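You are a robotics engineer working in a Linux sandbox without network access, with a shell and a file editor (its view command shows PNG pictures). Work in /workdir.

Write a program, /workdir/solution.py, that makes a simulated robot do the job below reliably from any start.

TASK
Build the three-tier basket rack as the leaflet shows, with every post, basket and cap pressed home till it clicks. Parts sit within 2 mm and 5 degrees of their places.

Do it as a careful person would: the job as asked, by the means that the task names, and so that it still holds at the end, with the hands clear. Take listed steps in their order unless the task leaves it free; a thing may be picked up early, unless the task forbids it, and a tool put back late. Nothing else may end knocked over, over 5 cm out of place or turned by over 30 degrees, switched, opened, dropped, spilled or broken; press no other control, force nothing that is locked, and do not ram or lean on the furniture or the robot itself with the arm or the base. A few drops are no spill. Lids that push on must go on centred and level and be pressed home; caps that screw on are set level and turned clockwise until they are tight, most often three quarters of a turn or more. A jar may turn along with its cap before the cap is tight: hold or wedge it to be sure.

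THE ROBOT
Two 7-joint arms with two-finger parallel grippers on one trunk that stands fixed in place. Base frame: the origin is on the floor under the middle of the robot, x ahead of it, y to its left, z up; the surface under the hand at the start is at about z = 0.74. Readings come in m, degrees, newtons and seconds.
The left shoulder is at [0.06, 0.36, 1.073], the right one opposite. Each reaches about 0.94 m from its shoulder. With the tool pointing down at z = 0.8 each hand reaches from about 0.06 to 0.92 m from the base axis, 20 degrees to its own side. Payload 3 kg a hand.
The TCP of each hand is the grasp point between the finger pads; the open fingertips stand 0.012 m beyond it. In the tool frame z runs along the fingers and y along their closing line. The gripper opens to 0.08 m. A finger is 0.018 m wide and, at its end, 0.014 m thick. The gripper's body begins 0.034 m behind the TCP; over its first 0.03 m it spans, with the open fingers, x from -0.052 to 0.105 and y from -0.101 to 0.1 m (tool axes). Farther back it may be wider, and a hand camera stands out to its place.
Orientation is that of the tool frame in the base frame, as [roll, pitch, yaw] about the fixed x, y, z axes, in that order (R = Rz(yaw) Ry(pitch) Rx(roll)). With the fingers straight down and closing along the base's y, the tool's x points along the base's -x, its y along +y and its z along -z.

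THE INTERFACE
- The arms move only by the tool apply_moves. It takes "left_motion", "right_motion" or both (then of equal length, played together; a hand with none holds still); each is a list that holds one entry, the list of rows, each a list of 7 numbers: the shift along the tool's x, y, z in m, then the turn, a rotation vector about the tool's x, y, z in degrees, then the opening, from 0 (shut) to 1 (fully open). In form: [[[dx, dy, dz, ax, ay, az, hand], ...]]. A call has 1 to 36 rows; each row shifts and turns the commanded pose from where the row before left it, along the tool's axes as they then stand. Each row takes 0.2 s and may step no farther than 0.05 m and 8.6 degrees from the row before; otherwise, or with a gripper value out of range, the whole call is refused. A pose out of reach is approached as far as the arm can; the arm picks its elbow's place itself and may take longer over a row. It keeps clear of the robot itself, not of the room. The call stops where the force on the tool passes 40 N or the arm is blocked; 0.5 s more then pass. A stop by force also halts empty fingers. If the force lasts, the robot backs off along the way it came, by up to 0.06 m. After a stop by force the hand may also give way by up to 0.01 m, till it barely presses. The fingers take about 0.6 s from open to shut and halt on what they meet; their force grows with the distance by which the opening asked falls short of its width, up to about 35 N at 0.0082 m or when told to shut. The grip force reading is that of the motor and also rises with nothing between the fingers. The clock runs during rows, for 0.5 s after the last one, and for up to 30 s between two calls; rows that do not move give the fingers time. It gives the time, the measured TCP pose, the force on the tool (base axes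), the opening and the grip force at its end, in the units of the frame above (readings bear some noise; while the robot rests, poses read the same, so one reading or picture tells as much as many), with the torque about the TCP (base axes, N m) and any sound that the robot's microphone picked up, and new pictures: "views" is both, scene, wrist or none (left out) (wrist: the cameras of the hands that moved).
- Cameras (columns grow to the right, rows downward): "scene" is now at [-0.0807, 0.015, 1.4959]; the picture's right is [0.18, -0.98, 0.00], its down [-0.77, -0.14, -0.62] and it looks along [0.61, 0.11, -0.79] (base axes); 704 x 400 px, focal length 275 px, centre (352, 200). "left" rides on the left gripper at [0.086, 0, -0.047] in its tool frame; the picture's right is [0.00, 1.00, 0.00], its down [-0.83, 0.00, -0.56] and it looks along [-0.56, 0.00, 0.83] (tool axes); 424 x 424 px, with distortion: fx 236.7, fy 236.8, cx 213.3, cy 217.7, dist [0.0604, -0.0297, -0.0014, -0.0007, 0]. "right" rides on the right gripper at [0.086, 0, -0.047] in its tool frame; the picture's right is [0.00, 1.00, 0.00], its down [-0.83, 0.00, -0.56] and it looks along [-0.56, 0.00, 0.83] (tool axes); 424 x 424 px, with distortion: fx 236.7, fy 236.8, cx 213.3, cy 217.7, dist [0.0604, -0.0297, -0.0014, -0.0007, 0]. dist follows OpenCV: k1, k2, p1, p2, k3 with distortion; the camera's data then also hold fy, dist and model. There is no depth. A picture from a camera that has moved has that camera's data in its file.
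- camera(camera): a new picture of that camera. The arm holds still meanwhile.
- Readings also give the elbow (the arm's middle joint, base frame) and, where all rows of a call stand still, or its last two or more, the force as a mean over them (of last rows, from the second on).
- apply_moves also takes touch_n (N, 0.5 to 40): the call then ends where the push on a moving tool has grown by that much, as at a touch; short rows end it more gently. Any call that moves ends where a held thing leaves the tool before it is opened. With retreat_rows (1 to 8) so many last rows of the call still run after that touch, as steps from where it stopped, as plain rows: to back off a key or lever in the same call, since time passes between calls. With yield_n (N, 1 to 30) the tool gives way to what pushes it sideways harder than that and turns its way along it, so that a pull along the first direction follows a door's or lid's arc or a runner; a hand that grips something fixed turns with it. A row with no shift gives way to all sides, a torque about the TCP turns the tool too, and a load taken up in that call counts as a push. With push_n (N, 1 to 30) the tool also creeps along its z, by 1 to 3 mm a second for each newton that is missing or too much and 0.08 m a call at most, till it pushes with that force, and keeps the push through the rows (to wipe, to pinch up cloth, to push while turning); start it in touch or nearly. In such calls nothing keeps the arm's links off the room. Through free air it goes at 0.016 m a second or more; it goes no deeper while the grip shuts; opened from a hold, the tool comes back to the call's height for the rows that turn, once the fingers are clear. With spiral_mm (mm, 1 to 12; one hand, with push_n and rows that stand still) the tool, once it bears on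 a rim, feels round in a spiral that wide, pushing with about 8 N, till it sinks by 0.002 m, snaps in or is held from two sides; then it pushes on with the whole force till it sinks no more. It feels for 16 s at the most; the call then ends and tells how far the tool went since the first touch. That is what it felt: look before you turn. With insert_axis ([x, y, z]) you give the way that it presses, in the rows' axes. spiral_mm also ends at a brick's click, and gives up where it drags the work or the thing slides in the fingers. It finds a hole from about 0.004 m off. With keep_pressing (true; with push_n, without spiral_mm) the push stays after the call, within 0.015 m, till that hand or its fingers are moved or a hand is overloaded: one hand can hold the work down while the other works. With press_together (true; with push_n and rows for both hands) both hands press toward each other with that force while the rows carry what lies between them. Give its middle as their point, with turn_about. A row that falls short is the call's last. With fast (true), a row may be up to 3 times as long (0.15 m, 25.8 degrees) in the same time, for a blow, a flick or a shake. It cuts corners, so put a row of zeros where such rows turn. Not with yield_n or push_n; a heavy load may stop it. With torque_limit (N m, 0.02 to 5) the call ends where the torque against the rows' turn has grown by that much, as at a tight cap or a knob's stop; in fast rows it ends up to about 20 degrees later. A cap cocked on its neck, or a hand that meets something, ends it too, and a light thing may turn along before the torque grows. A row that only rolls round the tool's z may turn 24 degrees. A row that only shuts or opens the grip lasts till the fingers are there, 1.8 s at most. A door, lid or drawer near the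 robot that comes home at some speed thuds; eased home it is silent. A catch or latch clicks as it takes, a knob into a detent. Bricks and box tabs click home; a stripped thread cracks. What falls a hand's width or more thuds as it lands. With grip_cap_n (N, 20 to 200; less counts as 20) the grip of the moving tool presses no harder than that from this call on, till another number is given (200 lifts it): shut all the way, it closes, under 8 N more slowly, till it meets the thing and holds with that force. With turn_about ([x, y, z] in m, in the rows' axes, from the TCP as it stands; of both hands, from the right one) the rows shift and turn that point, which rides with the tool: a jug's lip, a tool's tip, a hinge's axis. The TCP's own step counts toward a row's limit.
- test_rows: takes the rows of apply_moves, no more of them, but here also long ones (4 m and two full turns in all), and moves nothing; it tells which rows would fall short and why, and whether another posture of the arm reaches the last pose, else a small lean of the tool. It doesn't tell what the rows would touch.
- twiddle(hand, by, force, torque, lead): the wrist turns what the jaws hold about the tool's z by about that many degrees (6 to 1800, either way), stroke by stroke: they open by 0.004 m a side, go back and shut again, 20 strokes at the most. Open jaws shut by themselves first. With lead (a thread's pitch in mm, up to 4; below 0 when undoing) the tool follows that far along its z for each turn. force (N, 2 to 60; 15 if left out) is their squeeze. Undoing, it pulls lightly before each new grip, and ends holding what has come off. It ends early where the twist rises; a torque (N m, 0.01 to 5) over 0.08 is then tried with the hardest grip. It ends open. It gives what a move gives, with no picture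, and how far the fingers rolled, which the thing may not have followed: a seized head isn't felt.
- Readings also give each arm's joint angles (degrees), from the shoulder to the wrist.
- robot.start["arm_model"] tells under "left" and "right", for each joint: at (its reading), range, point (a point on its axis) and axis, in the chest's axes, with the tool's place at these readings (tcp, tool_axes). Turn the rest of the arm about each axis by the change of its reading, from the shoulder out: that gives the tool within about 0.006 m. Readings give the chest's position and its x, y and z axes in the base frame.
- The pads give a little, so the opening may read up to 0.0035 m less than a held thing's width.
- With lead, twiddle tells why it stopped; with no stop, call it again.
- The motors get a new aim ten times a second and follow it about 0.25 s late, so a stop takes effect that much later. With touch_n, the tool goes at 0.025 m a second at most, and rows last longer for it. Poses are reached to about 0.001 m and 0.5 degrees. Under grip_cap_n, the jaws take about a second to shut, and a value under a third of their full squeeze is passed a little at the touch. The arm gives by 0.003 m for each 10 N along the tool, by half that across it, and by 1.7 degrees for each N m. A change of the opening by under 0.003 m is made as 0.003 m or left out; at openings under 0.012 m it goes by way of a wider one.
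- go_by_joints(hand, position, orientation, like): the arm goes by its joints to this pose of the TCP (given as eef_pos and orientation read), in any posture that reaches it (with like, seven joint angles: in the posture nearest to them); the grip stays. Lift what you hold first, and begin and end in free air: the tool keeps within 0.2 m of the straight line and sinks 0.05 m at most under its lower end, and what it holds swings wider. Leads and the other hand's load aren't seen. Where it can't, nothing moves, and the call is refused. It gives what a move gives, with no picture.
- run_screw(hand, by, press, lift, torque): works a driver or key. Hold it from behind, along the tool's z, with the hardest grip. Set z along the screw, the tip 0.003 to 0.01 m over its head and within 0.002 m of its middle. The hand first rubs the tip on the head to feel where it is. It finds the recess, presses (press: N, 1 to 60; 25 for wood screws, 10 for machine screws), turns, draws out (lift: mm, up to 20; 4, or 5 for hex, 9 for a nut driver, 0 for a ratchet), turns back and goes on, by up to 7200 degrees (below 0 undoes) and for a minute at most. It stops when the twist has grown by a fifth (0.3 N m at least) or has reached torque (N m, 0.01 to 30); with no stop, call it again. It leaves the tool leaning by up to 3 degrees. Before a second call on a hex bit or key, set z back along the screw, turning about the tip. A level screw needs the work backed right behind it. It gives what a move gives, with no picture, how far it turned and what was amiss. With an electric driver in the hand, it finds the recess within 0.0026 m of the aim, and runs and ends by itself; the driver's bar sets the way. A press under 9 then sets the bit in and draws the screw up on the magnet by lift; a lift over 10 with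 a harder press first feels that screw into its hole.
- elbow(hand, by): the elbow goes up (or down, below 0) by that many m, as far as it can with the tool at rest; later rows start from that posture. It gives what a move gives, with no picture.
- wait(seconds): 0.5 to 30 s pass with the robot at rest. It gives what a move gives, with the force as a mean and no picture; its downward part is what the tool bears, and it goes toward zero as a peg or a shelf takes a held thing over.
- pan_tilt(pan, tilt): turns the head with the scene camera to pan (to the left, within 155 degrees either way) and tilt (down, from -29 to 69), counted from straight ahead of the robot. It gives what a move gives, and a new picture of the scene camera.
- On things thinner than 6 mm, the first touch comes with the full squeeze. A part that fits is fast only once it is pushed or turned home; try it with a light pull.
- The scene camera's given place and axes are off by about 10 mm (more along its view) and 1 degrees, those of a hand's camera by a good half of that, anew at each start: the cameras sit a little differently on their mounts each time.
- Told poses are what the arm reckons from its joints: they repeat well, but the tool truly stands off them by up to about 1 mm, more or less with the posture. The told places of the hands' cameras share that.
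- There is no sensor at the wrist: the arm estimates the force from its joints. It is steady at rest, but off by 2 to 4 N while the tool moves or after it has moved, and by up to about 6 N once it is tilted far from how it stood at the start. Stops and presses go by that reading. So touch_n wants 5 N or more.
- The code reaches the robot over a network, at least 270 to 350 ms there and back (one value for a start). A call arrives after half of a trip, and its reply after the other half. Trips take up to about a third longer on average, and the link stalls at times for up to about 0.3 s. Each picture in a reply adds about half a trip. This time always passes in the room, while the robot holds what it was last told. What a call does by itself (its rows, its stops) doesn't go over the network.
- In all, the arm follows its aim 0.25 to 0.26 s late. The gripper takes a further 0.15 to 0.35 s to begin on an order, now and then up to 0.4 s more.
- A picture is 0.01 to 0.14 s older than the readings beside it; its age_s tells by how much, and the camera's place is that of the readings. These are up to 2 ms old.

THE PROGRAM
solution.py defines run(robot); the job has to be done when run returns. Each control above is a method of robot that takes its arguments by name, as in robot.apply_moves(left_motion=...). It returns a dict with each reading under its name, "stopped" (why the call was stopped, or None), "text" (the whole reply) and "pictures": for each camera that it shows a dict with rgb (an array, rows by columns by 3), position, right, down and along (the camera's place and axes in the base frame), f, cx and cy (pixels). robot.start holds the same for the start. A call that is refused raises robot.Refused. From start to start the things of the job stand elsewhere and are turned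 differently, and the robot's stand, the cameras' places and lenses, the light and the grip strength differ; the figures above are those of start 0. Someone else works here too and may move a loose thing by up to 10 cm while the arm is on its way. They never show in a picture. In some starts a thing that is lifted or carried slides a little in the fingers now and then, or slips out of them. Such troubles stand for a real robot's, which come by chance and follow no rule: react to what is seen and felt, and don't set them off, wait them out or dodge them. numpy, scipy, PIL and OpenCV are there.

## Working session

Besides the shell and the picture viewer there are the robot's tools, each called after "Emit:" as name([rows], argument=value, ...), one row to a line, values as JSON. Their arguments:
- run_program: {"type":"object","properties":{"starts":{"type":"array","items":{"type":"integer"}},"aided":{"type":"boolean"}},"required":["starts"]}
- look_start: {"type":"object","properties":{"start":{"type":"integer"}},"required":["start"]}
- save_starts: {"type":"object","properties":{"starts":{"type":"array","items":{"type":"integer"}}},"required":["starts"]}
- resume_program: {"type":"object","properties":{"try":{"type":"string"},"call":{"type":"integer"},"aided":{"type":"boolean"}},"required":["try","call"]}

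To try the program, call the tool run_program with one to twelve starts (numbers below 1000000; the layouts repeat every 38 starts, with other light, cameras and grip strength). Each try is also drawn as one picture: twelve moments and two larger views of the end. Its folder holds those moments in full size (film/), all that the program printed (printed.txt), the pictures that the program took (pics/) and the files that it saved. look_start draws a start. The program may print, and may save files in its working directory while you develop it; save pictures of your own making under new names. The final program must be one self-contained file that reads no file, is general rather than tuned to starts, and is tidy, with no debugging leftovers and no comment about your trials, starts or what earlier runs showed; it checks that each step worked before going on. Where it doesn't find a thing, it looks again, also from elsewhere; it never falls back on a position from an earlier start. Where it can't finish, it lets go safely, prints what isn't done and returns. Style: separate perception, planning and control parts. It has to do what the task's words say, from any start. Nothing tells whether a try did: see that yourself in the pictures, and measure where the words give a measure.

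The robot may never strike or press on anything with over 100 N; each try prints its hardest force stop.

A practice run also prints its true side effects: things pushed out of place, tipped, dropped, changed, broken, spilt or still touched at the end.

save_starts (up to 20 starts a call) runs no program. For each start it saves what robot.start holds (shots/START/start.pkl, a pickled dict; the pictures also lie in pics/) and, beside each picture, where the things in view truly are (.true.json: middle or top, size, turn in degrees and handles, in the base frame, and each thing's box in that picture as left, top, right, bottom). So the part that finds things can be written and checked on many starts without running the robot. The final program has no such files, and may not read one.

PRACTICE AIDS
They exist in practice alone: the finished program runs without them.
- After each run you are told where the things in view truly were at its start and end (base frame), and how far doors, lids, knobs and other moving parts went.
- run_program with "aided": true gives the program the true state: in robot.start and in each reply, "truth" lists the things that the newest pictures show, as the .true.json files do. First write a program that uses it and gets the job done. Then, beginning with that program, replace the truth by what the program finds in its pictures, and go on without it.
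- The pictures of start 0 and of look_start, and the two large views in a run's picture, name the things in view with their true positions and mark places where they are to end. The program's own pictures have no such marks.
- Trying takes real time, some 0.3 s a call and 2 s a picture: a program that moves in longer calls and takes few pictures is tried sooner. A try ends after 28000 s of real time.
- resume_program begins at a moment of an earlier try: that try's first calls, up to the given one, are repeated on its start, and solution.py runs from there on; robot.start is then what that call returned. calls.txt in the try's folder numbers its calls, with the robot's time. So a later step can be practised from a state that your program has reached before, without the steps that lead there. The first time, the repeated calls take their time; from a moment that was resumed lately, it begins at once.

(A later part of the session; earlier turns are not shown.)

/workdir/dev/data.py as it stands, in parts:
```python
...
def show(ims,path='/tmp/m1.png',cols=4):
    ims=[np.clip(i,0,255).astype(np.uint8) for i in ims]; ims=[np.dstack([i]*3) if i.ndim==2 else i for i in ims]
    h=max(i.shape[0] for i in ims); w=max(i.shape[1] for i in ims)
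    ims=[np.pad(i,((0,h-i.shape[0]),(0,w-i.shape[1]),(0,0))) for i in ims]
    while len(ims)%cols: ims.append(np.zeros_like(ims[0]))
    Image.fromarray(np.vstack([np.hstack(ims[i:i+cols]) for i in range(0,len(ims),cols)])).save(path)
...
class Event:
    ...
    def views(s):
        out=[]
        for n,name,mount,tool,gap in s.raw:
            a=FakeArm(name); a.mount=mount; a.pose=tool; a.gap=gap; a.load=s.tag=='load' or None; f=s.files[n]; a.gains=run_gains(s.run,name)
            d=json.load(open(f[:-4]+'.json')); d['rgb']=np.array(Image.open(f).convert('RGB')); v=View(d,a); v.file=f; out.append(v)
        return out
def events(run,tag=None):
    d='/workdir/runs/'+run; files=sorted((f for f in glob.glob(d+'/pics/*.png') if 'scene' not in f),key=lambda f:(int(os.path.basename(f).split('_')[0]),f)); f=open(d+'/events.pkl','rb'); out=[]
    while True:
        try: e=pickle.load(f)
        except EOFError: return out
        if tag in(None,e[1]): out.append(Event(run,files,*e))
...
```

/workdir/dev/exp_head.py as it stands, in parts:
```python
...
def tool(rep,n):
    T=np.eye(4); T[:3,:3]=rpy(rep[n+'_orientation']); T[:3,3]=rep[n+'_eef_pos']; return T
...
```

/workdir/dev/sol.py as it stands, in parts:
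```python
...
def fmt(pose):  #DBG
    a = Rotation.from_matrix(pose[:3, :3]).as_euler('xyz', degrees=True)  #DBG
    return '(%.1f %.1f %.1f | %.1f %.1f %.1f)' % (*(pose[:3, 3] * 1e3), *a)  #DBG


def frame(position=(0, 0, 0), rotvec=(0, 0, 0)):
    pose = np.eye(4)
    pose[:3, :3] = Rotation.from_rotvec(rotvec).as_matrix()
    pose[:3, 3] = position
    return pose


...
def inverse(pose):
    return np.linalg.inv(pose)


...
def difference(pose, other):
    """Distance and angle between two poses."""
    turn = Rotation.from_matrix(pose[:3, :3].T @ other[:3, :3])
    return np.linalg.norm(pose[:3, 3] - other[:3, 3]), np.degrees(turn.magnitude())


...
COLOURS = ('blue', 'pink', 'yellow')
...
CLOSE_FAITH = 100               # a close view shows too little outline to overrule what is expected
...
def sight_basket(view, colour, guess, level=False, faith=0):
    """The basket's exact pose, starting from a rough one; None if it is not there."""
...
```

View /tmp/m1.png

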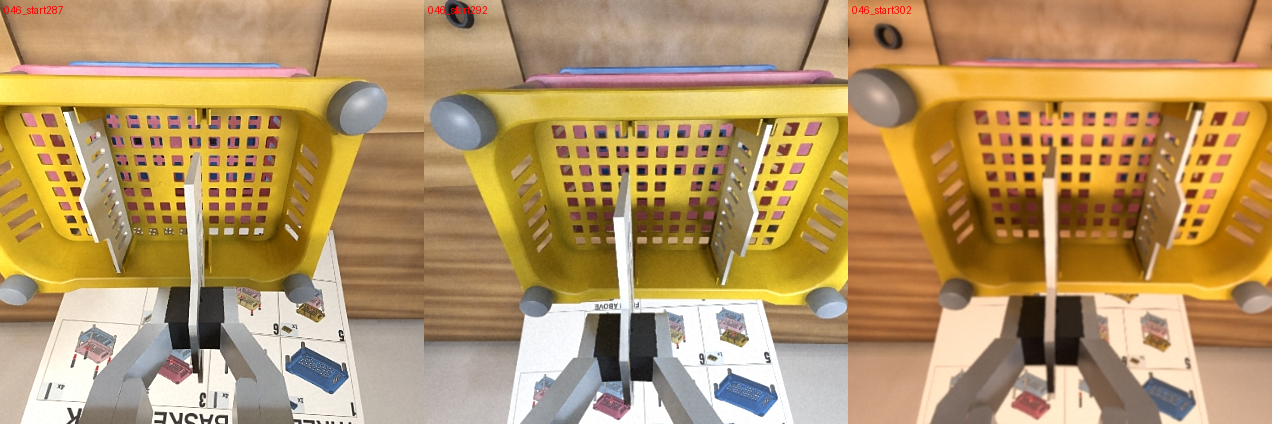

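```bash
cd /workdir/dev; grep -v "TEXT \['stops so far\|elbow\|fits\|follow\|refined\| spot\|posts\|slide\|held\|poke\|press\|heard" /workdir/runs/046_start303/log.txt | awk '$1>1225 && $1<1800' | cut -c1-135 | head -70; cat data.py | head -60; grep -n "def grip" -A26 src/30_arm.py
```

```text
 1231 stock {'post': 2, 'cap': 4, 'divider': 2, 'blue': 0, 'pink': 0, 'yellow': 1}
 1231 shift pink [0.12 0.02 0.  ]
 1231 pick pink (679.0 -15.5 837.8 | 0.0 0.0 89.9)
 1231    grasp right fit 0.0 [90.  0. 12.] 0.177
 1247    locate pink (679.0 -15.5 837.8 | 0.0 0.0 89.9) -> (679.5 -13.7 839.1 | 0.1 0.6 90.4)
 1252    locate pink (679.5 -13.7 839.1 | 0.1 0.6 90.4) -> (679.2 -12.8 839.3 | -0.0 0.5 90.5)
 1255    grip pink 0.0141 [0.1, 0.0, 1.9]
 1268 pick post (644.1 -190.3 749.7 | 89.2 0.0 121.3)
 1268    grasp right set down 18.33 [31.  0.  0.] 0.148
 1273    locate post (644.1 -190.3 749.7 | 89.2 0.0 121.3) -> (645.2 -190.7 749.6 | 90.1 0.0 121.7)
 1279    grip post 0.0154 [0.5, -0.5, 1.2]
 1281 put aside right (646.0 -510.0 748.1 | 90.0 90.0 90.0) [0. 0. 0.]
 1292    down at (-0.8 0.2 -0.1 | 0.0 -0.1 -0.1)
 1295 shift pink [-0.16 -0.06  0.  ]
 1295 pick pink (799.3 6.9 837.8 | 0.0 0.0 90.6)
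 1295    grasp left fit 0.0 [-89.   0. -12.] 0.07
 1307    off 0 3.0 0.5 (717.2 6.1 936.7 | 168.0 0.0 90.6) [24.2, 37.9, 6.6, 86.7, -14.3, 46.0, -51.6]
 1307    locate pink (799.3 6.9 837.8 | 0.0 0.0 90.6) -> (799.8 2.8 838.1 | 0.5 -0.1 90.2)
 1311    locate pink (799.8 2.8 838.1 | 0.5 -0.1 90.2) -> (800.4 2.8 838.6 | 0.5 0.1 90.2)
 1313    grip pink 0.0142 [0.4, 0.9, -0.2]
 1327 pick post (639.4 167.1 745.6 | 48.2 -2.9 1.6)
 1327    grasp left set down 14.44 [-91.   0.   0.] 0.165
 1333    locate post (639.4 167.1 745.6 | 48.2 -2.9 1.6) -> (641.7 167.4 745.7 | 48.6 -2.6 2.0)
 1339    grip post 0.0 [-0.3, 0.0, 1.0]
 1341 TROUBLE the fingers missed the post
 1383 survey {'post': 0, 'cap': 0, 'divider': 2, 'blue': 0, 'pink': 0, 'yellow': 1} table 0.7398 edge 0.549
 1476 stock {'post': 2, 'cap': 4, 'divider': 2, 'blue': 0, 'pink': 0, 'yellow': 1}
 1476 pick post (642.7 168.9 747.1 | 90.0 0.7 -1.0)
 1476    grasp left hand over 11.39 [-91.   0.   0.] 0.154
 1486    locate post (642.7 168.9 747.1 | 90.0 0.7 -1.0) -> (642.7 167.9 747.6 | 90.4 0.7 -1.3)
 1493    grip post 0.0157 [1.2, 0.2, 0.2]
 1495 hand over
 1516    grip post 0.0162 [-2.3, -4.0, -2.6]
 1522 fit post right
 1539    rack (639.2 -54.9 836.9 | 0.0 0.0 90.9)
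 1547    rack (639.5 -54.6 836.8 | 0.0 0.0 90.9)
 1559 pick post (643.1 -509.4 750.6 | 90.3 -0.6 90.1)
 1559    grasp right hand over 10.12 [0. 0. 0.] 0.152
 1566    locate post (643.1 -509.4 750.6 | 90.3 -0.6 90.1) -> (643.1 -509.3 750.9 | 91.0 -0.6 90.2)
 1572    grip post 0.0157 [-1.1, -0.3, 1.3]
 1574 hand over
 1597    grip post 0.0162 [1.2, -1.6, 2.1]
 1603 fit post left
 1616    rack (636.6 -58.7 839.2 | 0.0 0.0 90.6)
 1628 pick yellow (860.8 -259.9 750.6 | 0.7 0.1 109.4)
 1628    grasp right fit 0.59 [109.   0.  11.] 0.077
 1642    locate yellow (860.8 -259.9 750.6 | 0.7 0.1 109.4) -> (859.9 -261.0 751.8 | 0.2 0.5 109.6)
 1646    locate yellow (859.9 -261.0 751.8 | 0.2 0.5 109.6) -> (859.2 -260.4 752.1 | 0.2 0.5 109.7)
 1649    grip yellow 0.0141 [-0.8, -1.3, 1.6]
 1650 fit yellow right
 1656    peek 0.24 0.098 0.03 [0.152 0.001 0.158]
 1656    rack (637.0 -58.3 837.5 | 0.0 0.0 90.9)
 1691    rack (637.1 -61.1 928.4 | 0.0 0.0 90.9)
 1701 pick cap (781.7 -480.3 741.2 | -0.1 -0.4 0.0)
 1701    grasp right fit -0.06 [0. 0. 0.] 0.054
 1708    locate cap (781.7 -480.3 741.2 | -0.1 -0.4 0.0) -> (782.2 -480.0 741.1 | 0.1 -0.5 0.0)
 1714    grip cap 0.02 [-0.7, 0.0, 0.9]
 1716 fit cap right
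 1722    rack (636.3 -60.8 927.2 | 0.0 0.0 90.7)
 1735 pick cap (734.7 479.6 740.4 | -0.2 -0.3 0.0)
 1735    grasp left fit -0.06 [0. 0. 0.] 0.099
 1746    locate cap (734.7 479.6 740.4 | -0.2 -0.3 0.0) -> (734.7 480.0 740.4 | 0.0 -0.6 0.0)
 1752    grip cap 0.02 [0.4, 0.7, 0.5]
 1754 fit cap left
 1760    rack (636.4 -63.3 927.6 | 0.0 0.0 89.7)
 1774 pick cap (586.3 -330.2 741.9 | -0.6 -0.5 0.0)
 1774    grasp right fit 0.77 [0. 0. 0.] 0.255
 1786    off 0 2.7 0.1 (586.1 -330.0 835.4 | -180.0 0.0 -180.0) [0.9, 19.8, 2.3, 131.7, -1.7, 28.3, 4.5]
 1786    locate cap (586.3 -330.2 741.9 | -0.6 -0.5 0.0) -> (586.1 -330.2 741.8 | -0.5 -0.6 0.0)
 1792    grip cap 0.0202 [-1.4, -0.1, 0.4]
import sys,pickle,json,glob,os,time
sys.path.insert(0,'/workdir/dev')
from sol import *
from PIL import Image
np.set_printoptions(precision=4,suppress=True,linewidth=170)
class FakeArm:
    def __init__(s,name): s.name=name; s.mount=np.zeros(6); s.side=SIDES[name]; s.load=None; s.gains=None
CT=frame((.086,0,-.047),Rotation.from_matrix(np.column_stack([[0,1,0],[-0.8261,0,-0.5635],[-0.5635,0,0.8261]])).as_rotvec())
def picview(f,arm,gap=.08):
    d=json.load(open(f[:-4]+'.json')); d['rgb']=np.array(Image.open(f).convert('RGB'))
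    told=frame(d['position'],Rotation.from_matrix(np.column_stack([d['right'],d['down'],d['along']])).as_rotvec())
    arm.pose=told@inverse(CT); arm.gap=gap; v=View(d,arm); v.file=f; return v
def truth(s): return json.load(open(f'/workdir/shots/{s%38}/pics/000_scene.true.json'))['things']
STARTS=[6,11,23,4,7,13,16,22,28,31,34]
def load(s,calibrated=True):
    arms={n:FakeArm(n) for n in SIDES}; out=[]
    if calibrated and os.path.exists(f'/tmp/mount{s}.pkl'):
        m=pickle.load(open(f'/tmp/mount{s}.pkl','rb'))
        for n in arms: arms[n].mount=m[n]
    d=glob.glob(f'/workdir/runs/01[78]_start{s}')[0]
    files=sorted(f for f in glob.glob(d+'/pics/*.png') if 'scene' not in f)
    if os.path.exists(d+'/views.pkl'): tags=[x[0] for x in pickle.load(open(d+'/views.pkl','rb'))]
    else: tags=[l.split()[2] for l in open(d+'/printed.txt') if l.startswith('SHOT')]
    for f,t in zip(files,['start']*2+tags):
        v=picview(f,arms['left' if 'left' in f else 'right']); v.tag=t; out.append(v)
    return arms,out
def true_basket(s,c):
    t=[t for t in truth(s) if t['name'].endswith(c+' basket')][0]
    return level_frame((*t['centre'][:2],.751),t['yaw']),t['tilt']
def show(ims,path='/tmp/m1.png',cols=4):
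    ims=[np.clip(i,0,255).astype(np.uint8) for i in ims]; ims=[np.dstack([i]*3) if i.ndim==2 else i for i in ims]
    h=max(i.shape[0] for i in ims); w=max(i.shape[1] for i in ims)
    ims=[np.pad(i,((0,h-i.shape[0]),(0,w-i.shape[1]),(0,0))) for i in ims]
    while len(ims)%cols: ims.append(np.zeros_like(ims[0]))
    Image.fromarray(np.vstack([np.hstack(ims[i:i+cols]) for i in range(0,len(ims),cols)])).save(path)
def unplain(x):
    if isinstance(x,list): return [unplain(i) for i in x]
    if isinstance(x,tuple) and len(x)==2 and isinstance(x[0],str) and x[0] in('World','Part'): return {'World':World,'Part':Part}[x[0]](**{k:unplain(v) for k,v in x[1].items() if k!='site'})
    return x
@functools.lru_cache(None)
def run_gains(run,name):
    if 'white_balance' not in globals(): return None
    for f in sorted(glob.glob(f'/workdir/runs/{run}/pics/*_{name}.png'),key=lambda f:int(os.path.basename(f).split('_')[0])):
        g=white_balance(np.array(Image.open(f).convert('RGB'),np.float32))
        if g is not None: return g
class Event:
    def __init__(s,run,files,clock,tag,views,data):
        s.run,s.files,s.clock,s.tag,s.raw=run,files,clock,tag,views; s.__dict__.update({k:unplain(v) for k,v in data.items()})
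    @property
    def views(s):
        out=[]
        for n,name,mount,tool,gap in s.raw:
            a=FakeArm(name); a.mount=mount; a.pose=tool; a.gap=gap; a.load=s.tag=='load' or None; f=s.files[n]; a.gains=run_gains(s.run,name)
            d=json.load(open(f[:-4]+'.json')); d['rgb']=np.array(Image.open(f).convert('RGB')); v=View(d,a); v.file=f; out.append(v)
        return out
def events(run,tag=None):
    d='/workdir/runs/'+run; files=sorted((f for f in glob.glob(d+'/pics/*.png') if 'scene' not in f),key=lambda f:(int(os.path.basename(f).split('_')[0]),f)); f=open(d+'/events.pkl','rb'); out=[]
    while True:
        try: e=pickle.load(f)
        except EOFError: return out
183:    def grip(self, part, width):
184-        """Shuts the fingers on a part of this width. True if they hold it."""
185-        self.set_opening(0.0)
186-        log('   grip', part.kind, self.gap, self.force)  #DBG
187-        if not max(width - 0.005, 0.0003) < self.gap < width + 0.002:
188-            return False
189-        self.load, self.held_gap = Part(part.kind, inverse(self.pose) @ part.pose), self.gap
190-        self.taken_at = self.pose.copy()
191-        return True
192-
193-    def release(self):
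194-        """Opens the fingers, and returns the part that they held."""
195-        part, self.load = Part(self.load.kind, self.pose @ self.load.pose), None
196-        self.set_opening(self.held_gap + 0.018)
197-        return part
198-
199-
```

```bash
cd /workdir/dev; for s in 285 287 290 293 300 302; do echo "== $s"; grep -v "TEXT \['stops so far\|elbow\|fits\|follow\|refined\|posts\|slide" /workdir/runs/046_start$s/log.txt | grep -B5 -A0 "TROUBLE" | cut -c1-170 | head -24; done
```

```text
== 285
  583    locate yellow (735.1 -285.4 750.7 | -0.0 0.1 64.2) -> (734.9 -284.9 751.0 | 0.0 0.1 64.3)
  585    grip yellow 0.0142 [-0.6, 1.2, 0.1]
  587 fit yellow right
  590    heard thud
  590    STOP stopped in row 9 (right hand): the held thing left the tool; the commanded pose is now the measured one (710.6 -154.1 1042.7 | -168.1 -0.1 -106.7) 0.0
  590 TROUBLE the yellow basket slipped out of the fingers
--
  761    grasp right fit 0.36 [75.  0.  0.] 0.224
  769    locate cap (542.4 -404.3 740.6 | -0.6 -0.4 0.0) -> (542.2 -404.7 740.6 | -0.8 -0.4 0.0)
  776    grip cap 0.0204 [-0.9, 0.3, 0.2]
  777 fit cap right
  780    STOP stopped in row 7 (right hand): the held thing left the tool; the commanded pose is now the measured one (619.6 -272.9 831.9 | 179.8 0.0 -126.8) 0.0
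  780 TROUBLE the cap slipped out of the fingers
== 287
  384    load not seen
  384    held (-0.4 -61.1 43.6 | 167.9 -0.1 -0.2)
  384    rack (586.8 36.3 750.0 | 0.0 0.0 90.5)
  387    off 0 2.3 0.3 (655.6 37.0 917.8 | -167.9 -0.1 90.3) [25.2, 38.2, 2.3, 83.5, 4.4, 69.3, -64.3]
  388    off 0 12.0 0.9 (655.6 37.0 890.3 | -167.9 -0.1 90.3) [24.8, 40.4, 2.6, 82.5, 4.5, 68.8, -65.0]
  388 TROUBLE the left arm fell short of its goal
--
  888    spot [ 0.615 -0.3    0.748] ('cap', '(615.0 -297.7 749.5 | -0.5 -0.8 0.0)')
  888 pick cap (615.0 -297.7 749.5 | -0.5 -0.8 0.0)
  888    grasp right fit 0.06 [0. 0. 0.] 0.226
  891    locate cap (615.0 -297.7 749.5 | -0.5 -0.8 0.0) -> (615.5 -297.9 749.4 | -0.5 -1.0 0.0)
  898    grip cap 0.0 [0.0, -0.8, -0.5]
  900 TROUBLE the fingers missed the cap
--
  957    locate cap (580.7 -338.0 749.2 | -0.6 -0.9 0.0) -> (581.4 -337.9 749.2 | -0.7 -1.1 0.0)
  964    grip cap 0.0202 [-1.4, -0.1, -1.1]
  966 fit cap right
  971    heard thud
  971    STOP stopped in row 5 (right hand): the held thing left the tool; the commanded pose is now the measured one (612.9 -105.5 1022.1 | -180.0 -1.1 -162.3) 0.0
  971 TROUBLE the cap slipped out of the fingers
--
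 1029    locate cap (610.3 -119.9 739.7 | -0.2 -0.5 0.0) -> (611.0 -119.3 739.9 | -0.2 -0.6 0.0)
 1035    grip cap 0.0202 [2.0, -1.2, -1.8]
 1037    held 0.59 (6.4 0.0 22.3 | 180.0 -18.0 180.0) -> (4.7 0.1 22.3 | -180.0 -17.9 180.0)
== 290
  669    press 20 (684.4 -177.9 985.7 | 179.8 0.2 -159.8) 0.0198
  672 pick cap (392.4 -501.4 741.2 | -0.4 -1.1 0.0)
  672    grasp right fit 0.15 [15.  0.  0.] 0.106
  680    locate cap (392.4 -501.4 741.2 | -0.4 -1.1 0.0) -> (392.3 -501.0 741.2 | -0.3 -1.2 0.0)
  687    grip cap 0.0 [0.1, -1.7, 2.4]
  689 TROUBLE the fingers missed the cap
== 293
  638    press 20 (756.5 118.2 983.8 | 180.0 0.0 158.4) 0.0202
  641 pick cap (570.7 -464.8 739.7 | 0.1 0.3 60.1)
  641    grasp right fit -0.06 [0. 0. 0.] 0.26
  652    locate cap (570.7 -464.8 739.7 | 0.1 0.3 60.1) -> (570.1 -466.0 739.6 | -0.1 0.2 60.1)
  658    grip cap 0.0 [0.1, 1.1, -0.1]
  660 TROUBLE the fingers missed the cap
== 300
  593    locate post (691.0 -278.0 748.3 | 0.0 0.0 0.0) -> (692.1 -278.8 748.3 | -0.3 0.2 -0.0)
  599    grip post 0.0165 [-1.1, 0.8, 1.8]
  601 fit post right
  606    heard thud
  606    STOP stopped in row 7 (right hand): the held thing left the tool; the commanded pose is now the measured one (727.1 -72.4 984.0 | 179.9 -0.3 -166.1) 0.0
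  606 TROUBLE the post slipped out of the fingers
--
  796    locate post (728.6 -57.5 745.7 | -79.3 -1.0 155.0) -> (727.5 -57.0 746.0 | -79.6 -1.2 156.1)
  802    grip post 0.0158 [-1.2, 0.8, 1.6]
  805    held 0.81 (-58.9 0.0 40.0 | 180.0 61.0 180.0) -> (-59.5 0.7 40.2 | 180.0 60.8 180.0)
  805 put aside right (733.4 -435.0 746.1 | -0.1 -80.8 0.1) [  0. -20.   0.]
  812    STOP stopped in row 5 (right hand): the held thing left the tool; the commanded pose is now the measured one (677.6 -314.1 851.8 | 179.6 19.3 -145.2) 0.0
  812 TROUBLE the post slipped out of the fingers
--
 1018 pick yellow (918.2 -256.6 747.1 | 3.0 -2.9 134.5)
 1018    grasp right fit 1.58 [134.  -3.   9.] 0.004
 1033    locate yellow (918.2 -256.6 747.1 | 3.0 -2.9 134.5) -> (915.7 -256.0 749.4 | 3.2 -2.9 134.7)
 1037    locate yellow (915.7 -256.0 749.4 | 3.2 -2.9 134.7) -> (915.4 -255.4 749.5 | 2.9 -3.0 134.8)
 1040    grip yellow 0.0202 [-0.9, 0.4, 1.7]
 1042 TROUBLE the fingers missed the yellow basket
== 302
  556 pick yellow (713.7 -321.8 749.6 | 0.0 0.0 19.4)
  556    grasp right fit 1.09 [19.  0. 12.] 0.174
  569    locate yellow (713.7 -321.8 749.6 | 0.0 0.0 19.4) -> (711.0 -322.1 751.4 | 0.2 -0.2 19.3)
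  573    locate yellow (711.0 -322.1 751.4 | 0.2 -0.2 19.3) -> (711.2 -322.1 751.9 | 0.5 -0.5 19.3)
  576    grip yellow 0.0201 [0.6, -1.8, 2.3]
  577 TROUBLE the fingers missed the yellow basket
```

```bash
cd /workdir/dev; cat src/04_shapes.py; grep -n "WIDTHS\|SLOTS" src/00_head.py; for s in 290 293; do grep -A30 "TROUBLE" /workdir/runs/046_start$s/log.txt | grep " spot \|pick" | head -4|cut -c1-130; done;  grep -v "TEXT \['stops so far\|elbow\|fits\|follow\|refined\|posts" /workdir/runs/046_start287/log.txt | awk '$1>355 && $1<480' | cut -c1-150; grep -n "def sight_load" -B2 -A40 src/*.py | cut -d- -f3- | cut -c1-130
```

```text
# ======================================================================================
# Geometry: shapes, and what is known about the table
# ======================================================================================

def box(low, high):
    return np.array(list(itertools.product(*zip(low, high))), float)


def rings(profile, count=24):
    angles = np.arange(count) * 2 * np.pi / count
    return np.array([(r * np.cos(a), r * np.sin(a), z) for r, z in profile for a in angles])


def plate(*edges):
    """A thin upright plate through the given (half width, height) edges."""
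    return np.array([(x * half, y, z) for half, z in edges for x in (1, -1) for y in (0.001, -0.001)])


BASKET_CORNERS = np.pad(box(-BASKET_HALF, BASKET_HALF), ((0, 0), (0, 1)))
BASKET_HULL = np.vstack([box((-0.116, -0.068, 0.026), (0.116, 0.068, SOCKET_HEIGHT)),
                         box((-0.110, -0.074, 0.026), (0.110, 0.074, SOCKET_HEIGHT)),
                         box((*-FLOOR_HALF, -0.001), (*FLOOR_HALF, 0.0))])

# The two convex pieces of each part. Of a cap in the shade, only the top may stand out.
BODIES = {'post': [rings(POST_PROFILE[:2]), rings(POST_PROFILE[2:])],
          'cap': [rings(CAP_PROFILE[:2]), rings(CAP_PROFILE[2:])],
          'cap in ring': [rings([(0.0105, 0), (0.0105, 0.006)]), rings(CAP_PROFILE[2:])],
          'cap top': [rings(CAP_PROFILE[3:]), rings(CAP_PROFILE[4:])],
          'divider': [plate((0.0525, 0), (0.058, DIVIDER_SHOULDER)),
                      plate((0.022, DIVIDER_SHOULDER), (0.016, DIVIDER_HEIGHT))]}
MIDDLES = {kind: np.vstack(bodies)[:, 2].max() / 2 * UP for kind, bodies in BODIES.items()}


  742    spot [0.489 0.381 0.75 ] ('cap', '(487.9 381.4 750.5 | -0.1 -0.3 0.0)')
  756    spot [ 0.399 -0.594  0.741] ('cap', '(399.3 -589.5 741.3 | -0.2 -0.2 0.0)')
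  756 pick cap (399.3 -589.5 741.3 | -0.2 -0.2 0.0)
  787 pick cap (487.9 381.4 750.5 | -0.1 -0.3 0.0)
  714    spot [0.585 0.483 0.749] ('cap', '(579.5 481.9 749.3 | 0.0 -0.5 -0.0)')
  728    spot [ 0.498 -0.225  0.749] ('cap', '(496.4 -224.9 750.0 | -0.7 -0.2 0.0)')
  739    spot [ 0.63  -0.492  0.74 ] ('cap', '(626.7 -491.9 740.5 | -0.4 -0.6 0.0)')
  739 pick cap (626.7 -491.9 740.5 | -0.4 -0.6 0.0)
  356 pick pink (620.4 316.2 750.3 | -0.4 -0.1 101.4)
  356    grasp left fit 0.0 [-79.   0.  12.] 0.119
  368    locate pink (620.4 316.2 750.3 | -0.4 -0.1 101.4) -> (619.8 317.9 750.6 | -0.2 -0.1 101.4)
  373    locate pink (619.8 317.9 750.6 | -0.2 -0.1 101.4) -> (619.4 317.7 750.8 | -0.2 0.1 101.4)
  376    grip pink 0.014 [-1.4, -0.5, -0.3]
  378 fit pink left
  384    peek 0.087 0.203 0.03 [-0.152 -0.001  0.158]
  384    load not seen
  384    held (-0.4 -61.1 43.6 | 167.9 -0.1 -0.2)
  384    rack (586.8 36.3 750.0 | 0.0 0.0 90.5)
  387    off 0 2.3 0.3 (655.6 37.0 917.8 | -167.9 -0.1 90.3) [25.2, 38.2, 2.3, 83.5, 4.4, 69.3, -64.3]
  388    off 0 12.0 0.9 (655.6 37.0 890.3 | -167.9 -0.1 90.3) [24.8, 40.4, 2.6, 82.5, 4.5, 68.8, -65.0]
  388 TROUBLE the left arm fell short of its goal
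  390    off 0 13.9 0.9 (658.3 37.8 982.0 | -167.0 0.1 90.1) [24.7, 34.8, 3.1, 81.7, 3.8, 74.3, -64.0]
  390 fit pink left
  393    peek 0.087 0.203 0.03 [-0.152 -0.001  0.158]
  393    held (-0.1 -64.3 44.2 | 175.4 -0.2 -0.0)
  393    rack not seen
  396    rack (682.5 38.0 750.1 | 0.0 0.0 90.4)
  400    peek 0.18 0.149 0.03 [-0.154 -0.001  0.158]
  400    held (0.0 -64.4 43.9 | 175.2 -0.2 0.0)
  400    rack (681.7 37.7 749.9 | 0.0 0.0 90.5)
  409    poke (-0.8 -0.9 10.5 | -0.1 0.1 0.2) [0.2, -1.5, -0.8]
  418    poke (-0.3 0.2 1.9 | 0.1 -0.1 0.1) [-0.2, -0.5, -0.1]
  428    rack (683.1 37.9 839.5 | 0.0 0.0 90.5)
  436    heard snap
  436    press 24 (685.9 37.4 851.5 | -179.9 0.2 -179.3) 0.0
  438 pick post (489.0 386.0 748.5 | 0.0 0.0 0.0)
  438    grasp left fit 0.34 [0. 0. 0.] 0.159
  445    locate post (489.0 386.0 748.5 | 0.0 0.0 0.0) -> (490.2 386.7 748.5 | 0.5 -0.1 -0.0)
  451    grip post 0.0162 [0.2, -0.8, -0.5]
  453 fit post left
  459    slide -0.5
  459    held 0.98 (0.2 0.0 76.6 | 180.0 0.1 180.0) -> (-0.6 0.1 76.6 | -180.0 -0.4 180.0)
  459    rack (684.3 36.6 837.0 | 0.0 0.0 90.5)
  466    poke (0.7 0.2 1.3 | -0.1 -0.2 -0.0) [-0.6, -2.0, 0.4]
  468    heard snap
  468    press 20 (745.2 141.9 946.0 | 179.8 0.4 160.5) 0.0162
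  472 pick post (489.0 448.0 748.5 | 0.0 0.0 0.0)
  472    grasp left fit 0.06 [0. 0. 0.] 0.167
  479    locate post (489.0 448.0 748.5 | 0.0 0.0 0.0) -> (490.3 446.5 748.5 | 0.3 -0.1 -0.0)


src/13_survey.py:282:def sight_load(view, load):
    """The pose of a held part in the tool frame, or None."""
    if load.kind in COLOURS:
        sighting = sight_basket(view, load.kind, view.tool @ load.pose, faith=CLOSE_FAITH)
        return sighting and inverse(view.tool) @ sighting.pose
    return sight_held(view, load.kind, load.pose)
```

```bash
cd /workdir/dev; cat > /tmp/a.py <<'EOF'
from data import *
ev=[e for e in events('046_start287') if e.tag in('load','locate','rack') and 365<e.clock<440]
print([(e.tag,round(e.clock)) for e in ev])
seen=[];ims=[]
for e in ev:
    v=e.views[0]
    if v.file not in seen: seen.append(v.file); ims.append(np.array(Image.open(v.file).convert('RGB')))
show(ims[:8])
EOF
./py -W ignore /tmp/a.py
```

```text
[('locate', 368), ('locate', 373), ('load', 384), ('rack', 384), ('load', 393), ('rack', 393), ('load', 400), ('rack', 400), ('rack', 428)]
```

View /tmp/m1.png

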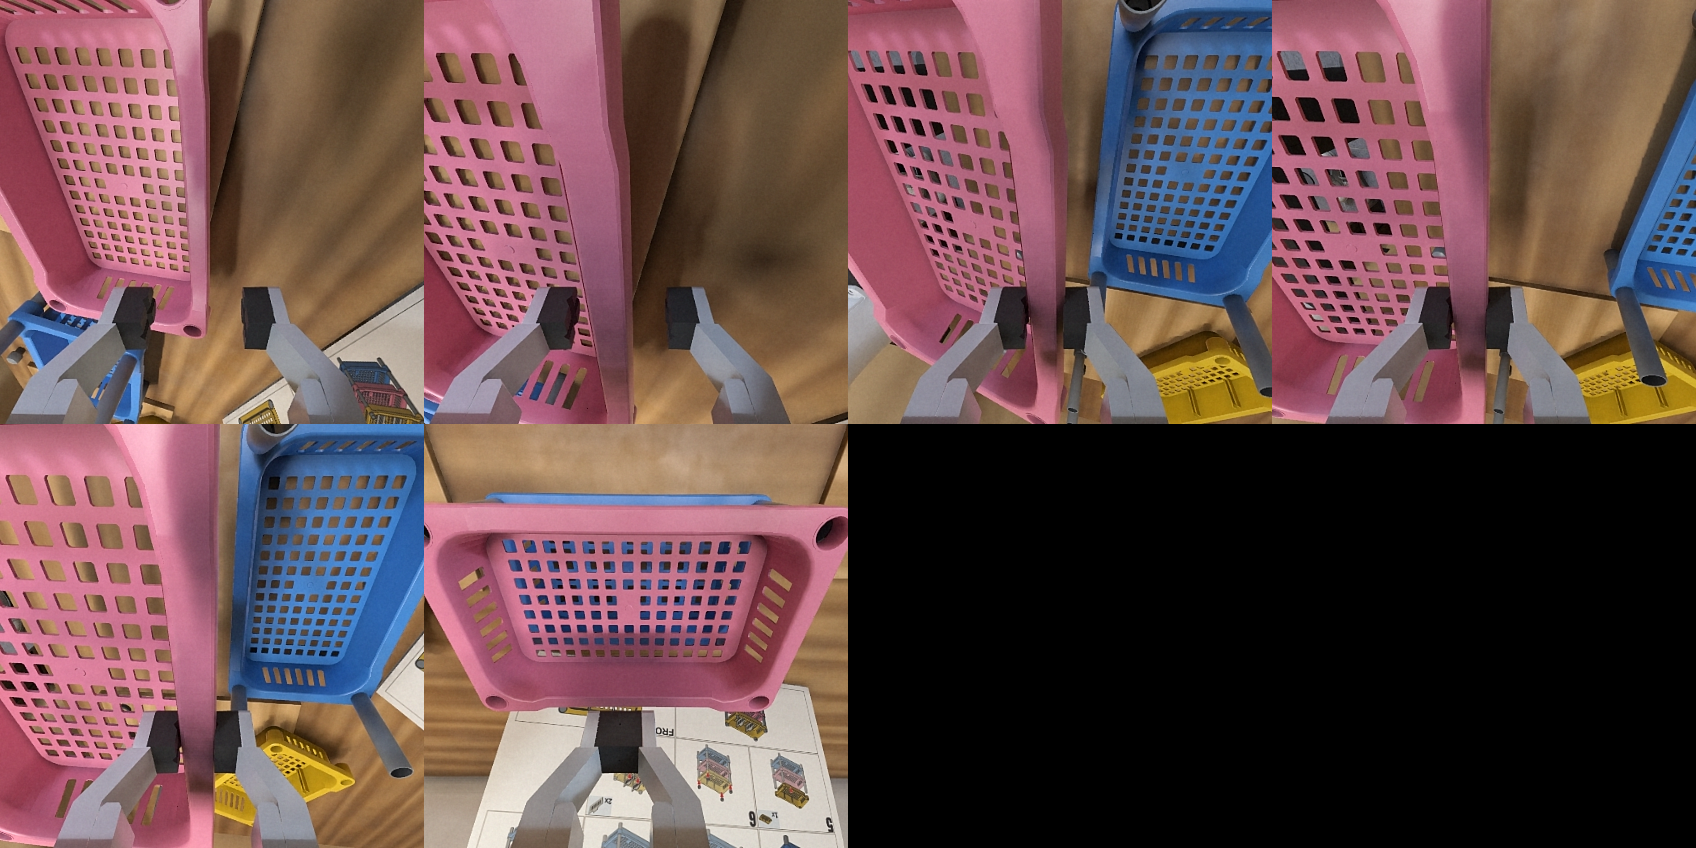

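```bash
cd /workdir/dev; sed -n 50,200p src/11_basket.py; sed -n 255,288p src/13_survey.py; grep -c "load not seen" /workdir/runs/04[1456]_*/log.txt | grep -v ":0"
```

```text
        best = min(fits, key=lambda fit: fit.fun)
        seen = view.sees(transform(place(best.x), np.vstack([SOCKETS, HOLES[::12]]))).mean()
        found.append((-best.fun - 0.3 * (1 - seen), place(best.x)))
    return sorted((item for item in found if item[0] > 0.7), key=lambda item: -item[0])


def hole_centres(view, colour, pose):
    """Centres of hole-like spots, in the floor plane of a basket at this rough pose."""
    step = 0.00075
    grid = plane_grid((-0.12, -0.085), (0.12, 0.085), step)
    pixels = view.project(transform(pose, grid))
    tint = sample_pixels(view.tint(colour), pixels)
    response = blur(tint, 0.0055 / step) - blur(tint, 0.00225 / step)
    usable = cv2.erode(sample_pixels(view.clear, pixels), np.ones((15, 15)), borderValue=0) > 0.99
    inside = sample_pixels(basket_mask(view, colour), pixels) > 0.5
    spots = peaks(response, 11, 0.008)
    spots = spots[(usable & inside)[tuple(spots.T)]]
    if len(spots) < 12:
        return np.zeros((0, 2))
    strength = response[tuple(spots.T)]
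    i, j = spots[strength > 0.3 * np.median(strength[:40])].T
    middle = response[i, j]
    offsets = [0.5 * (a - b) / np.minimum(a + b - 2 * middle, -1e-9) for a, b in
               ((response[i - 1, j], response[i + 1, j]), (response[i, j - 1], response[i, j + 1]))]
    return grid[i, j, :2] + step * np.column_stack(offsets)


def grow_lattice(points, seed):
    """Numbers the points that lie on one square lattice with the seed: (chosen, indices)."""
    scaled = (points - seed) / HOLE_PITCH
    lifted = np.column_stack([scaled, np.ones(len(scaled))])
    index = scaled
    for radius in (1.5, 2.5, 3.5, 5, 8, 13, 13):
        nearest = np.round(index)
        chosen = (np.linalg.norm(index - nearest, axis=1) < (0.3 if radius < 3 else 0.2)) \
            & (np.linalg.norm(nearest, axis=1) < radius)
        if chosen.sum() < 5 or np.linalg.matrix_rank(lifted[chosen], 0.5) < 3:
            return np.zeros(len(points), bool), nearest
        warp = cv2.findHomography(scaled[chosen], nearest[chosen])[0] if chosen.sum() > 24 else None
        if warp is None:
            index = lifted @ np.linalg.lstsq(lifted[chosen], nearest[chosen], rcond=None)[0]
        else:
            index = cv2.perspectiveTransform(scaled[None], warp)[0]
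    return chosen, nearest


def holes_in_sight(view, pose, holes):
    """Which holes neither the basket's walls nor the fingers hide."""
    toward = transform(inverse(pose), view.position) - holes
    at_rim = holes + toward * (0.041 / np.maximum(toward[:, 2:], 1e-3))
    return (np.abs(at_rim[:, :2]) < [0.099, 0.057]).all(1) & view.sees(transform(pose, holes))


def solve_pose(view, pose, holes, pixels, level=False):
    """The pose near the given one that puts the holes on their pixels, and the misses."""
    if level:
        pose = level_frame(pose[:3, 3], yaw_of(pose))

    def place(values):
        return pose @ frame(values[:3], (0, 0, values[3]) if level else values[3:])

    fit = least_squares(lambda values: (view.project(transform(place(values), holes)) - pixels).ravel(),
                        np.zeros(4 if level else 6), loss='cauchy', f_scale=0.6, x_scale=1e-3,
                        max_nfev=25)
    return place(fit.x), np.linalg.norm(fit.fun.reshape(-1, 2), axis=1)


def match_floor(view, colour, pose, expected, faith):
    """Matches the floor's holes near a rough pose.

    The outline tells which hole is which; a match at the expected pose counts `faith` holes more.
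    """
    points = hole_centres(view, colour, pose)
    if len(points) < 16:
        return None
    crowd = np.array([len(near) for near in cKDTree(points).query_ball_point(points, 0.03)])
    seeds = points[np.argsort(np.linalg.norm(points, axis=1) * 100 - crowd)[:5]]
    (chosen, index), seed = max(((grow_lattice(points, seed), seed) for seed in seeds),
                                key=lambda item: item[0][0].sum())
    if chosen.sum() < 16:
        return None
    index = index[chosen] + np.round(seed / HOLE_PITCH - [0, 0.5]) + [0, 0.5]
    pixels = view.project(transform(pose, np.pad(points[chosen], ((0, 0), (0, 1)))))
    holes = np.pad(index * HOLE_PITCH, ((0, 0), (0, 1)))
    pose, misses = solve_pose(view, pose, holes, pixels)
    trust = 1 / (1 + (misses / (3 * np.median(misses))) ** 4)
    mask = basket_mask(view, colour)
    mask *= cv2.dilate(view.silhouette(transform(pose, BASKET_HULL)), np.ones((61, 61)))
    choices = []
    for offset in itertools.product(range(-2, 3), repeat=2):
        moved = pose @ frame((*(offset * HOLE_PITCH), 0))
        same = np.abs((index - offset)[:, None] - HOLE_INDEX).sum(2) < 0.1
        missed = (holes_in_sight(view, moved, HOLES) & ~same.any(0)).sum()
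        in_solid_middle = (np.abs(index - offset) < 0.6).all(1)
        stray = transform(moved @ inverse(expected), view.tool[:3, 3]) - view.tool[:3, 3]
        score = (trust @ (same.any(1) - 4.0 * in_solid_middle) - missed + 200 * overlap(view, mask, moved)
                 + faith * (np.linalg.norm(stray @ expected[:3, :2]) < 0.004))
        choices.append((score, moved, same, missed))
    global CHOICES; CHOICES = choices  #DBG
    _, pose, same, missed = max(choices, key=first)
    spot, hole = np.nonzero(same & holes_in_sight(view, pose, HOLES))
    if len(spot) < max(16, 0.8 * missed) or overlap(view, mask, pose) < 0.55 - 0.003 * faith:
        return None
    return Sighting(view, pose, HOLES[hole], pixels[spot])


def sight_basket(view, colour, guess, level=False, faith=0):
    """The basket's exact pose, starting from a rough one; None if it is not there."""
    sighting = match_floor(view, colour, guess, guess, faith)
    sighting = sighting and match_floor(view, colour, sighting.pose, guess, faith)
    if sighting is None:
        return None
    sighting.pose, misses = solve_pose(view, sighting.pose, sighting.holes, sighting.pixels, level)
    return sighting if np.median(misses) < 1.2 or level else None


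def turned_like(pose, other):
    """A level basket's pose, taken the way round that is nearer to the other pose."""
    return level_frame(pose[:3, 3], yaw_of(other) + wrap(yaw_of(pose) - yaw_of(other), 180))


def search_basket(view, colour, guess, level=False, faith=0):
    """As sight_basket, but tries the whole picture if the basket is not at the guess."""
    sighting = sight_basket(view, colour, guess, level, faith)
    if sighting is None:
        for _, pose in basket_outlines(view, colour, guess[2, 3]):
            sighting = sighting or sight_basket(view, colour, turned_like(pose, guess), level)
    return sighting


def solve_mount(sightings, floor_z, floor_doubt):
    """Hand-eye calibration from views of one basket that stands level.

    Returns the camera's offset from its told place, the basket's pose and the mean miss in pixels.
    """
    start = sightings[0].pose

    def place(values):
        return level_frame(start[:3, 3] + values[6:9], yaw_of(start) + np.degrees(values[9]))

    def misses(values):
        offset = frame(values[:3], values[3:6])
        return np.concatenate([(s.view.project(transform(place(values), s.holes), s.view.told @ offset)
                                - s.pixels).ravel() * 0.15 for s in sightings]
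                              + [values[:3] / 0.006, values[3:6] / 0.015,
                                 [(place(values)[2, 3] - floor_z) / floor_doubt]])

    fit = least_squares(misses, np.zeros(10), loss='soft_l1', x_scale=1e-3, max_nfev=40)
    return fit.x[:6], place(fit.x), np.sqrt(np.mean(fit.fun[:-7] ** 2)) / 0.15


def sight_loose(part, view):
    """The exact pose of a loose part from a view close to it, or None."""
    if part.kind in COLOURS:
        close = view.tool[2, 3] < part.pose[2, 3] + 0.06
        sighting = search_basket(view, part.kind, part.pose, faith=CLOSE_FAITH * close)
        return sighting and sighting.pose
    if part.kind == 'post' and tilt_of(part.pose) < 2.5:
        return sight_post([view], part.pose)
    if part.kind == 'divider' and tilt_of(part.pose) < 15:
        return follow_divider(view, part.pose) if part.inspected else sight_divider([view], part.pose)
    return follow(view, part.kind, part.pose)


def sight_rack(world, view, faith=8):
    """The pose of the rack's top basket as the view shows it, or None."""
    guess = at_height(world.rack, world.floor_height())
    sighting = search_basket(view, COLOURS[world.tiers - 1], guess, True, faith)
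    highest = 0.01 + SPIGOTS['post'] * world.unpressed
    return sighting.pose if sighting and -0.01 < sighting.pose[2, 3] - guess[2, 3] < highest else None


def at_known_height(view, pose, z):
    """A pose that was seen in the view, moved along the view's axis, where it is least sure."""
    along = view.camera[:3, 2]
    return shifted(pose, along * (z - pose[2, 3]) / along[2])


def sight_load(view, load):
    """The pose of a held part in the tool frame, or None."""
    if load.kind in COLOURS:
        sighting = sight_basket(view, load.kind, view.tool @ load.pose, faith=CLOSE_FAITH)
        return sighting and inverse(view.tool) @ sighting.pose
    return sight_held(view, load.kind, load.pose)

/workdir/runs/041_start201/log.txt:1
/workdir/runs/041_start206/log.txt:1
/workdir/runs/044_start230/log.txt:3
/workdir/runs/045_start245/log.txt:3
/workdir/runs/045_start250/log.txt:2
/workdir/runs/046_start287/log.txt:1
```

```bash
cd /workdir/dev; cat > /tmp/a.py <<'EOF'
from data import *
import glob
ims=[]
for run in ['041_start201','041_start206','044_start230','045_start245','045_start250','046_start287']:
    for e in events(run,'load'):
        if e.result is None:
            v=e.views[0]; print(run,round(e.clock),e.part.kind,fmt(e.part.pose), 'gap',round(v.arm.gap,4))
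            ims.append(np.array(Image.open(v.file).convert('RGB')))
            if e.part.kind in COLOURS:
                for rx,ry in itertools.product((0,8,-8,16,-16,24,-24),(0,12,-12)):
                    g=frame(rotvec=np.radians([rx,ry,0]))@e.part.pose
                    s=sight_basket(v,e.part.kind,v.tool@g,faith=CLOSE_FAITH)
                    if s: print('   ',rx,ry,fmt(inverse(v.tool)@s.pose),len(s.holes))
show(ims[:12])
# all held basket corrections
for d in sorted(glob.glob('/workdir/runs/04[1456]_*')):
    try: ev=events(d.split('/')[-1],'load')
    except Exception as x: continue
    for e in ev:
        if e.part.kind in COLOURS and e.result is not None:
            dd=difference(e.part.pose,e.result)
            if dd[1]>2.5 or dd[0]>.004: print(d[-12:],round(e.clock),e.part.kind,fmt(e.part.pose),fmt(e.result))
EOF
./py -W ignore /tmp/a.py
```

```text
041_start201 752 cap (-4.2 -0.4 23.1 | 180.0 0.6 180.0) gap 0.0204
041_start206 870 cap (-5.8 -11.1 16.0 | -111.6 7.7 -11.3) gap 0.0226
044_start230 1241 cap (-0.4 0.0 23.5 | 180.0 -0.0 180.0) gap 0.0199
044_start230 1348 cap (-0.6 0.7 23.2 | -179.9 -0.1 180.0) gap 0.0199
044_start230 1381 cap (-0.6 0.7 23.4 | -179.9 -0.1 180.0) gap 0.0199
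045_start245 1080 cap (12.2 0.0 -0.4 | 0.0 -26.7 0.0) gap 0.0231
045_start245 1445 cap (-1.5 1.7 23.5 | -180.0 -0.2 180.0) gap 0.0203
045_start245 1490 cap (-2.3 4.2 23.5 | -179.9 -0.1 180.0) gap 0.0203
045_start250 827 pink (9.9 -59.7 43.8 | -167.8 0.8 179.8) gap 0.0146
    -8 0 (10.7 -44.2 62.8 | -153.9 -0.1 179.9) 63
    -8 -12 (10.7 -44.2 62.8 | -153.9 -0.1 179.9) 63
    -16 0 (10.7 -44.2 62.8 | -153.9 -0.1 179.9) 63
    -16 12 (10.7 -44.2 62.8 | -153.9 -0.1 179.9) 63
    -16 -12 (10.7 -44.2 62.8 | -153.9 -0.1 179.9) 63
    -24 0 (10.7 -44.2 62.8 | -153.9 -0.1 179.9) 63
    -24 -12 (10.7 -44.2 62.8 | -153.9 -0.1 179.9) 63
045_start250 2166 cap (-14.2 0.0 12.4 | 180.0 64.5 180.0) gap 0.0202
046_start287 384 pink (-0.4 -61.1 43.6 | 167.9 -0.1 -0.2) gap 0.0148
    -8 0 (0.4 -47.3 65.1 | 156.1 -0.0 0.1) 64
    -8 -12 (0.4 -47.3 65.1 | 156.1 -0.0 0.1) 63
    -16 0 (0.4 -47.3 65.1 | 156.1 -0.0 0.1) 64
    -16 12 (0.4 -47.3 65.1 | 156.1 -0.0 0.1) 64
    -16 -12 (0.4 -47.3 65.1 | 156.1 -0.0 0.1) 64
    -24 -12 (0.4 -47.3 65.0 | 156.0 -0.0 0.1) 64
041_start190 559 yellow (7.4 68.0 42.6 | 179.9 9.8 -0.1) (10.4 64.1 53.0 | -175.5 9.6 0.5)
041_start194 659 yellow (11.1 -59.6 44.0 | -168.0 0.4 179.8) (11.4 -61.3 39.9 | -171.6 0.2 -179.6)
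041_start215 595 yellow (0.1 -60.0 42.3 | -169.0 0.2 180.0) (1.8 -62.1 39.7 | -171.9 -2.0 179.9)
044_start230 178 blue (0.2 -58.6 43.1 | -167.7 0.1 180.0) (0.5 -52.3 68.5 | -160.4 0.1 -180.0)
046_start285 713 yellow (-14.8 -67.9 46.7 | 179.8 -9.8 -179.8) (-12.5 -64.5 49.9 | -177.6 -11.8 -179.7)
046_start287 393 pink (-0.4 -61.1 43.6 | 167.9 -0.1 -0.2) (-0.1 -64.3 44.2 | 175.4 -0.2 -0.0)
046_start287 635 yellow (-4.6 68.0 44.4 | -179.9 -9.7 179.8) (-3.8 64.8 50.6 | 177.1 -9.6 179.7)
046_start293 573 yellow (8.2 67.8 41.1 | -179.9 9.9 -0.0) (10.1 64.5 43.0 | -178.3 9.8 -0.3)
046_start294 386 pink (0.1 68.2 43.0 | -180.0 -0.5 0.2) (0.8 64.5 45.2 | -178.3 -0.3 -0.2)
046_start300 494 pink (-7.8 60.2 43.7 | 167.7 10.4 -180.0) (-6.6 61.5 40.4 | 171.7 10.1 -179.9)
046_start300 1164 yellow (-19.1 -59.6 40.5 | -168.0 10.1 -180.0) (-17.3 -60.0 37.6 | -171.2 9.4 -180.0)
```

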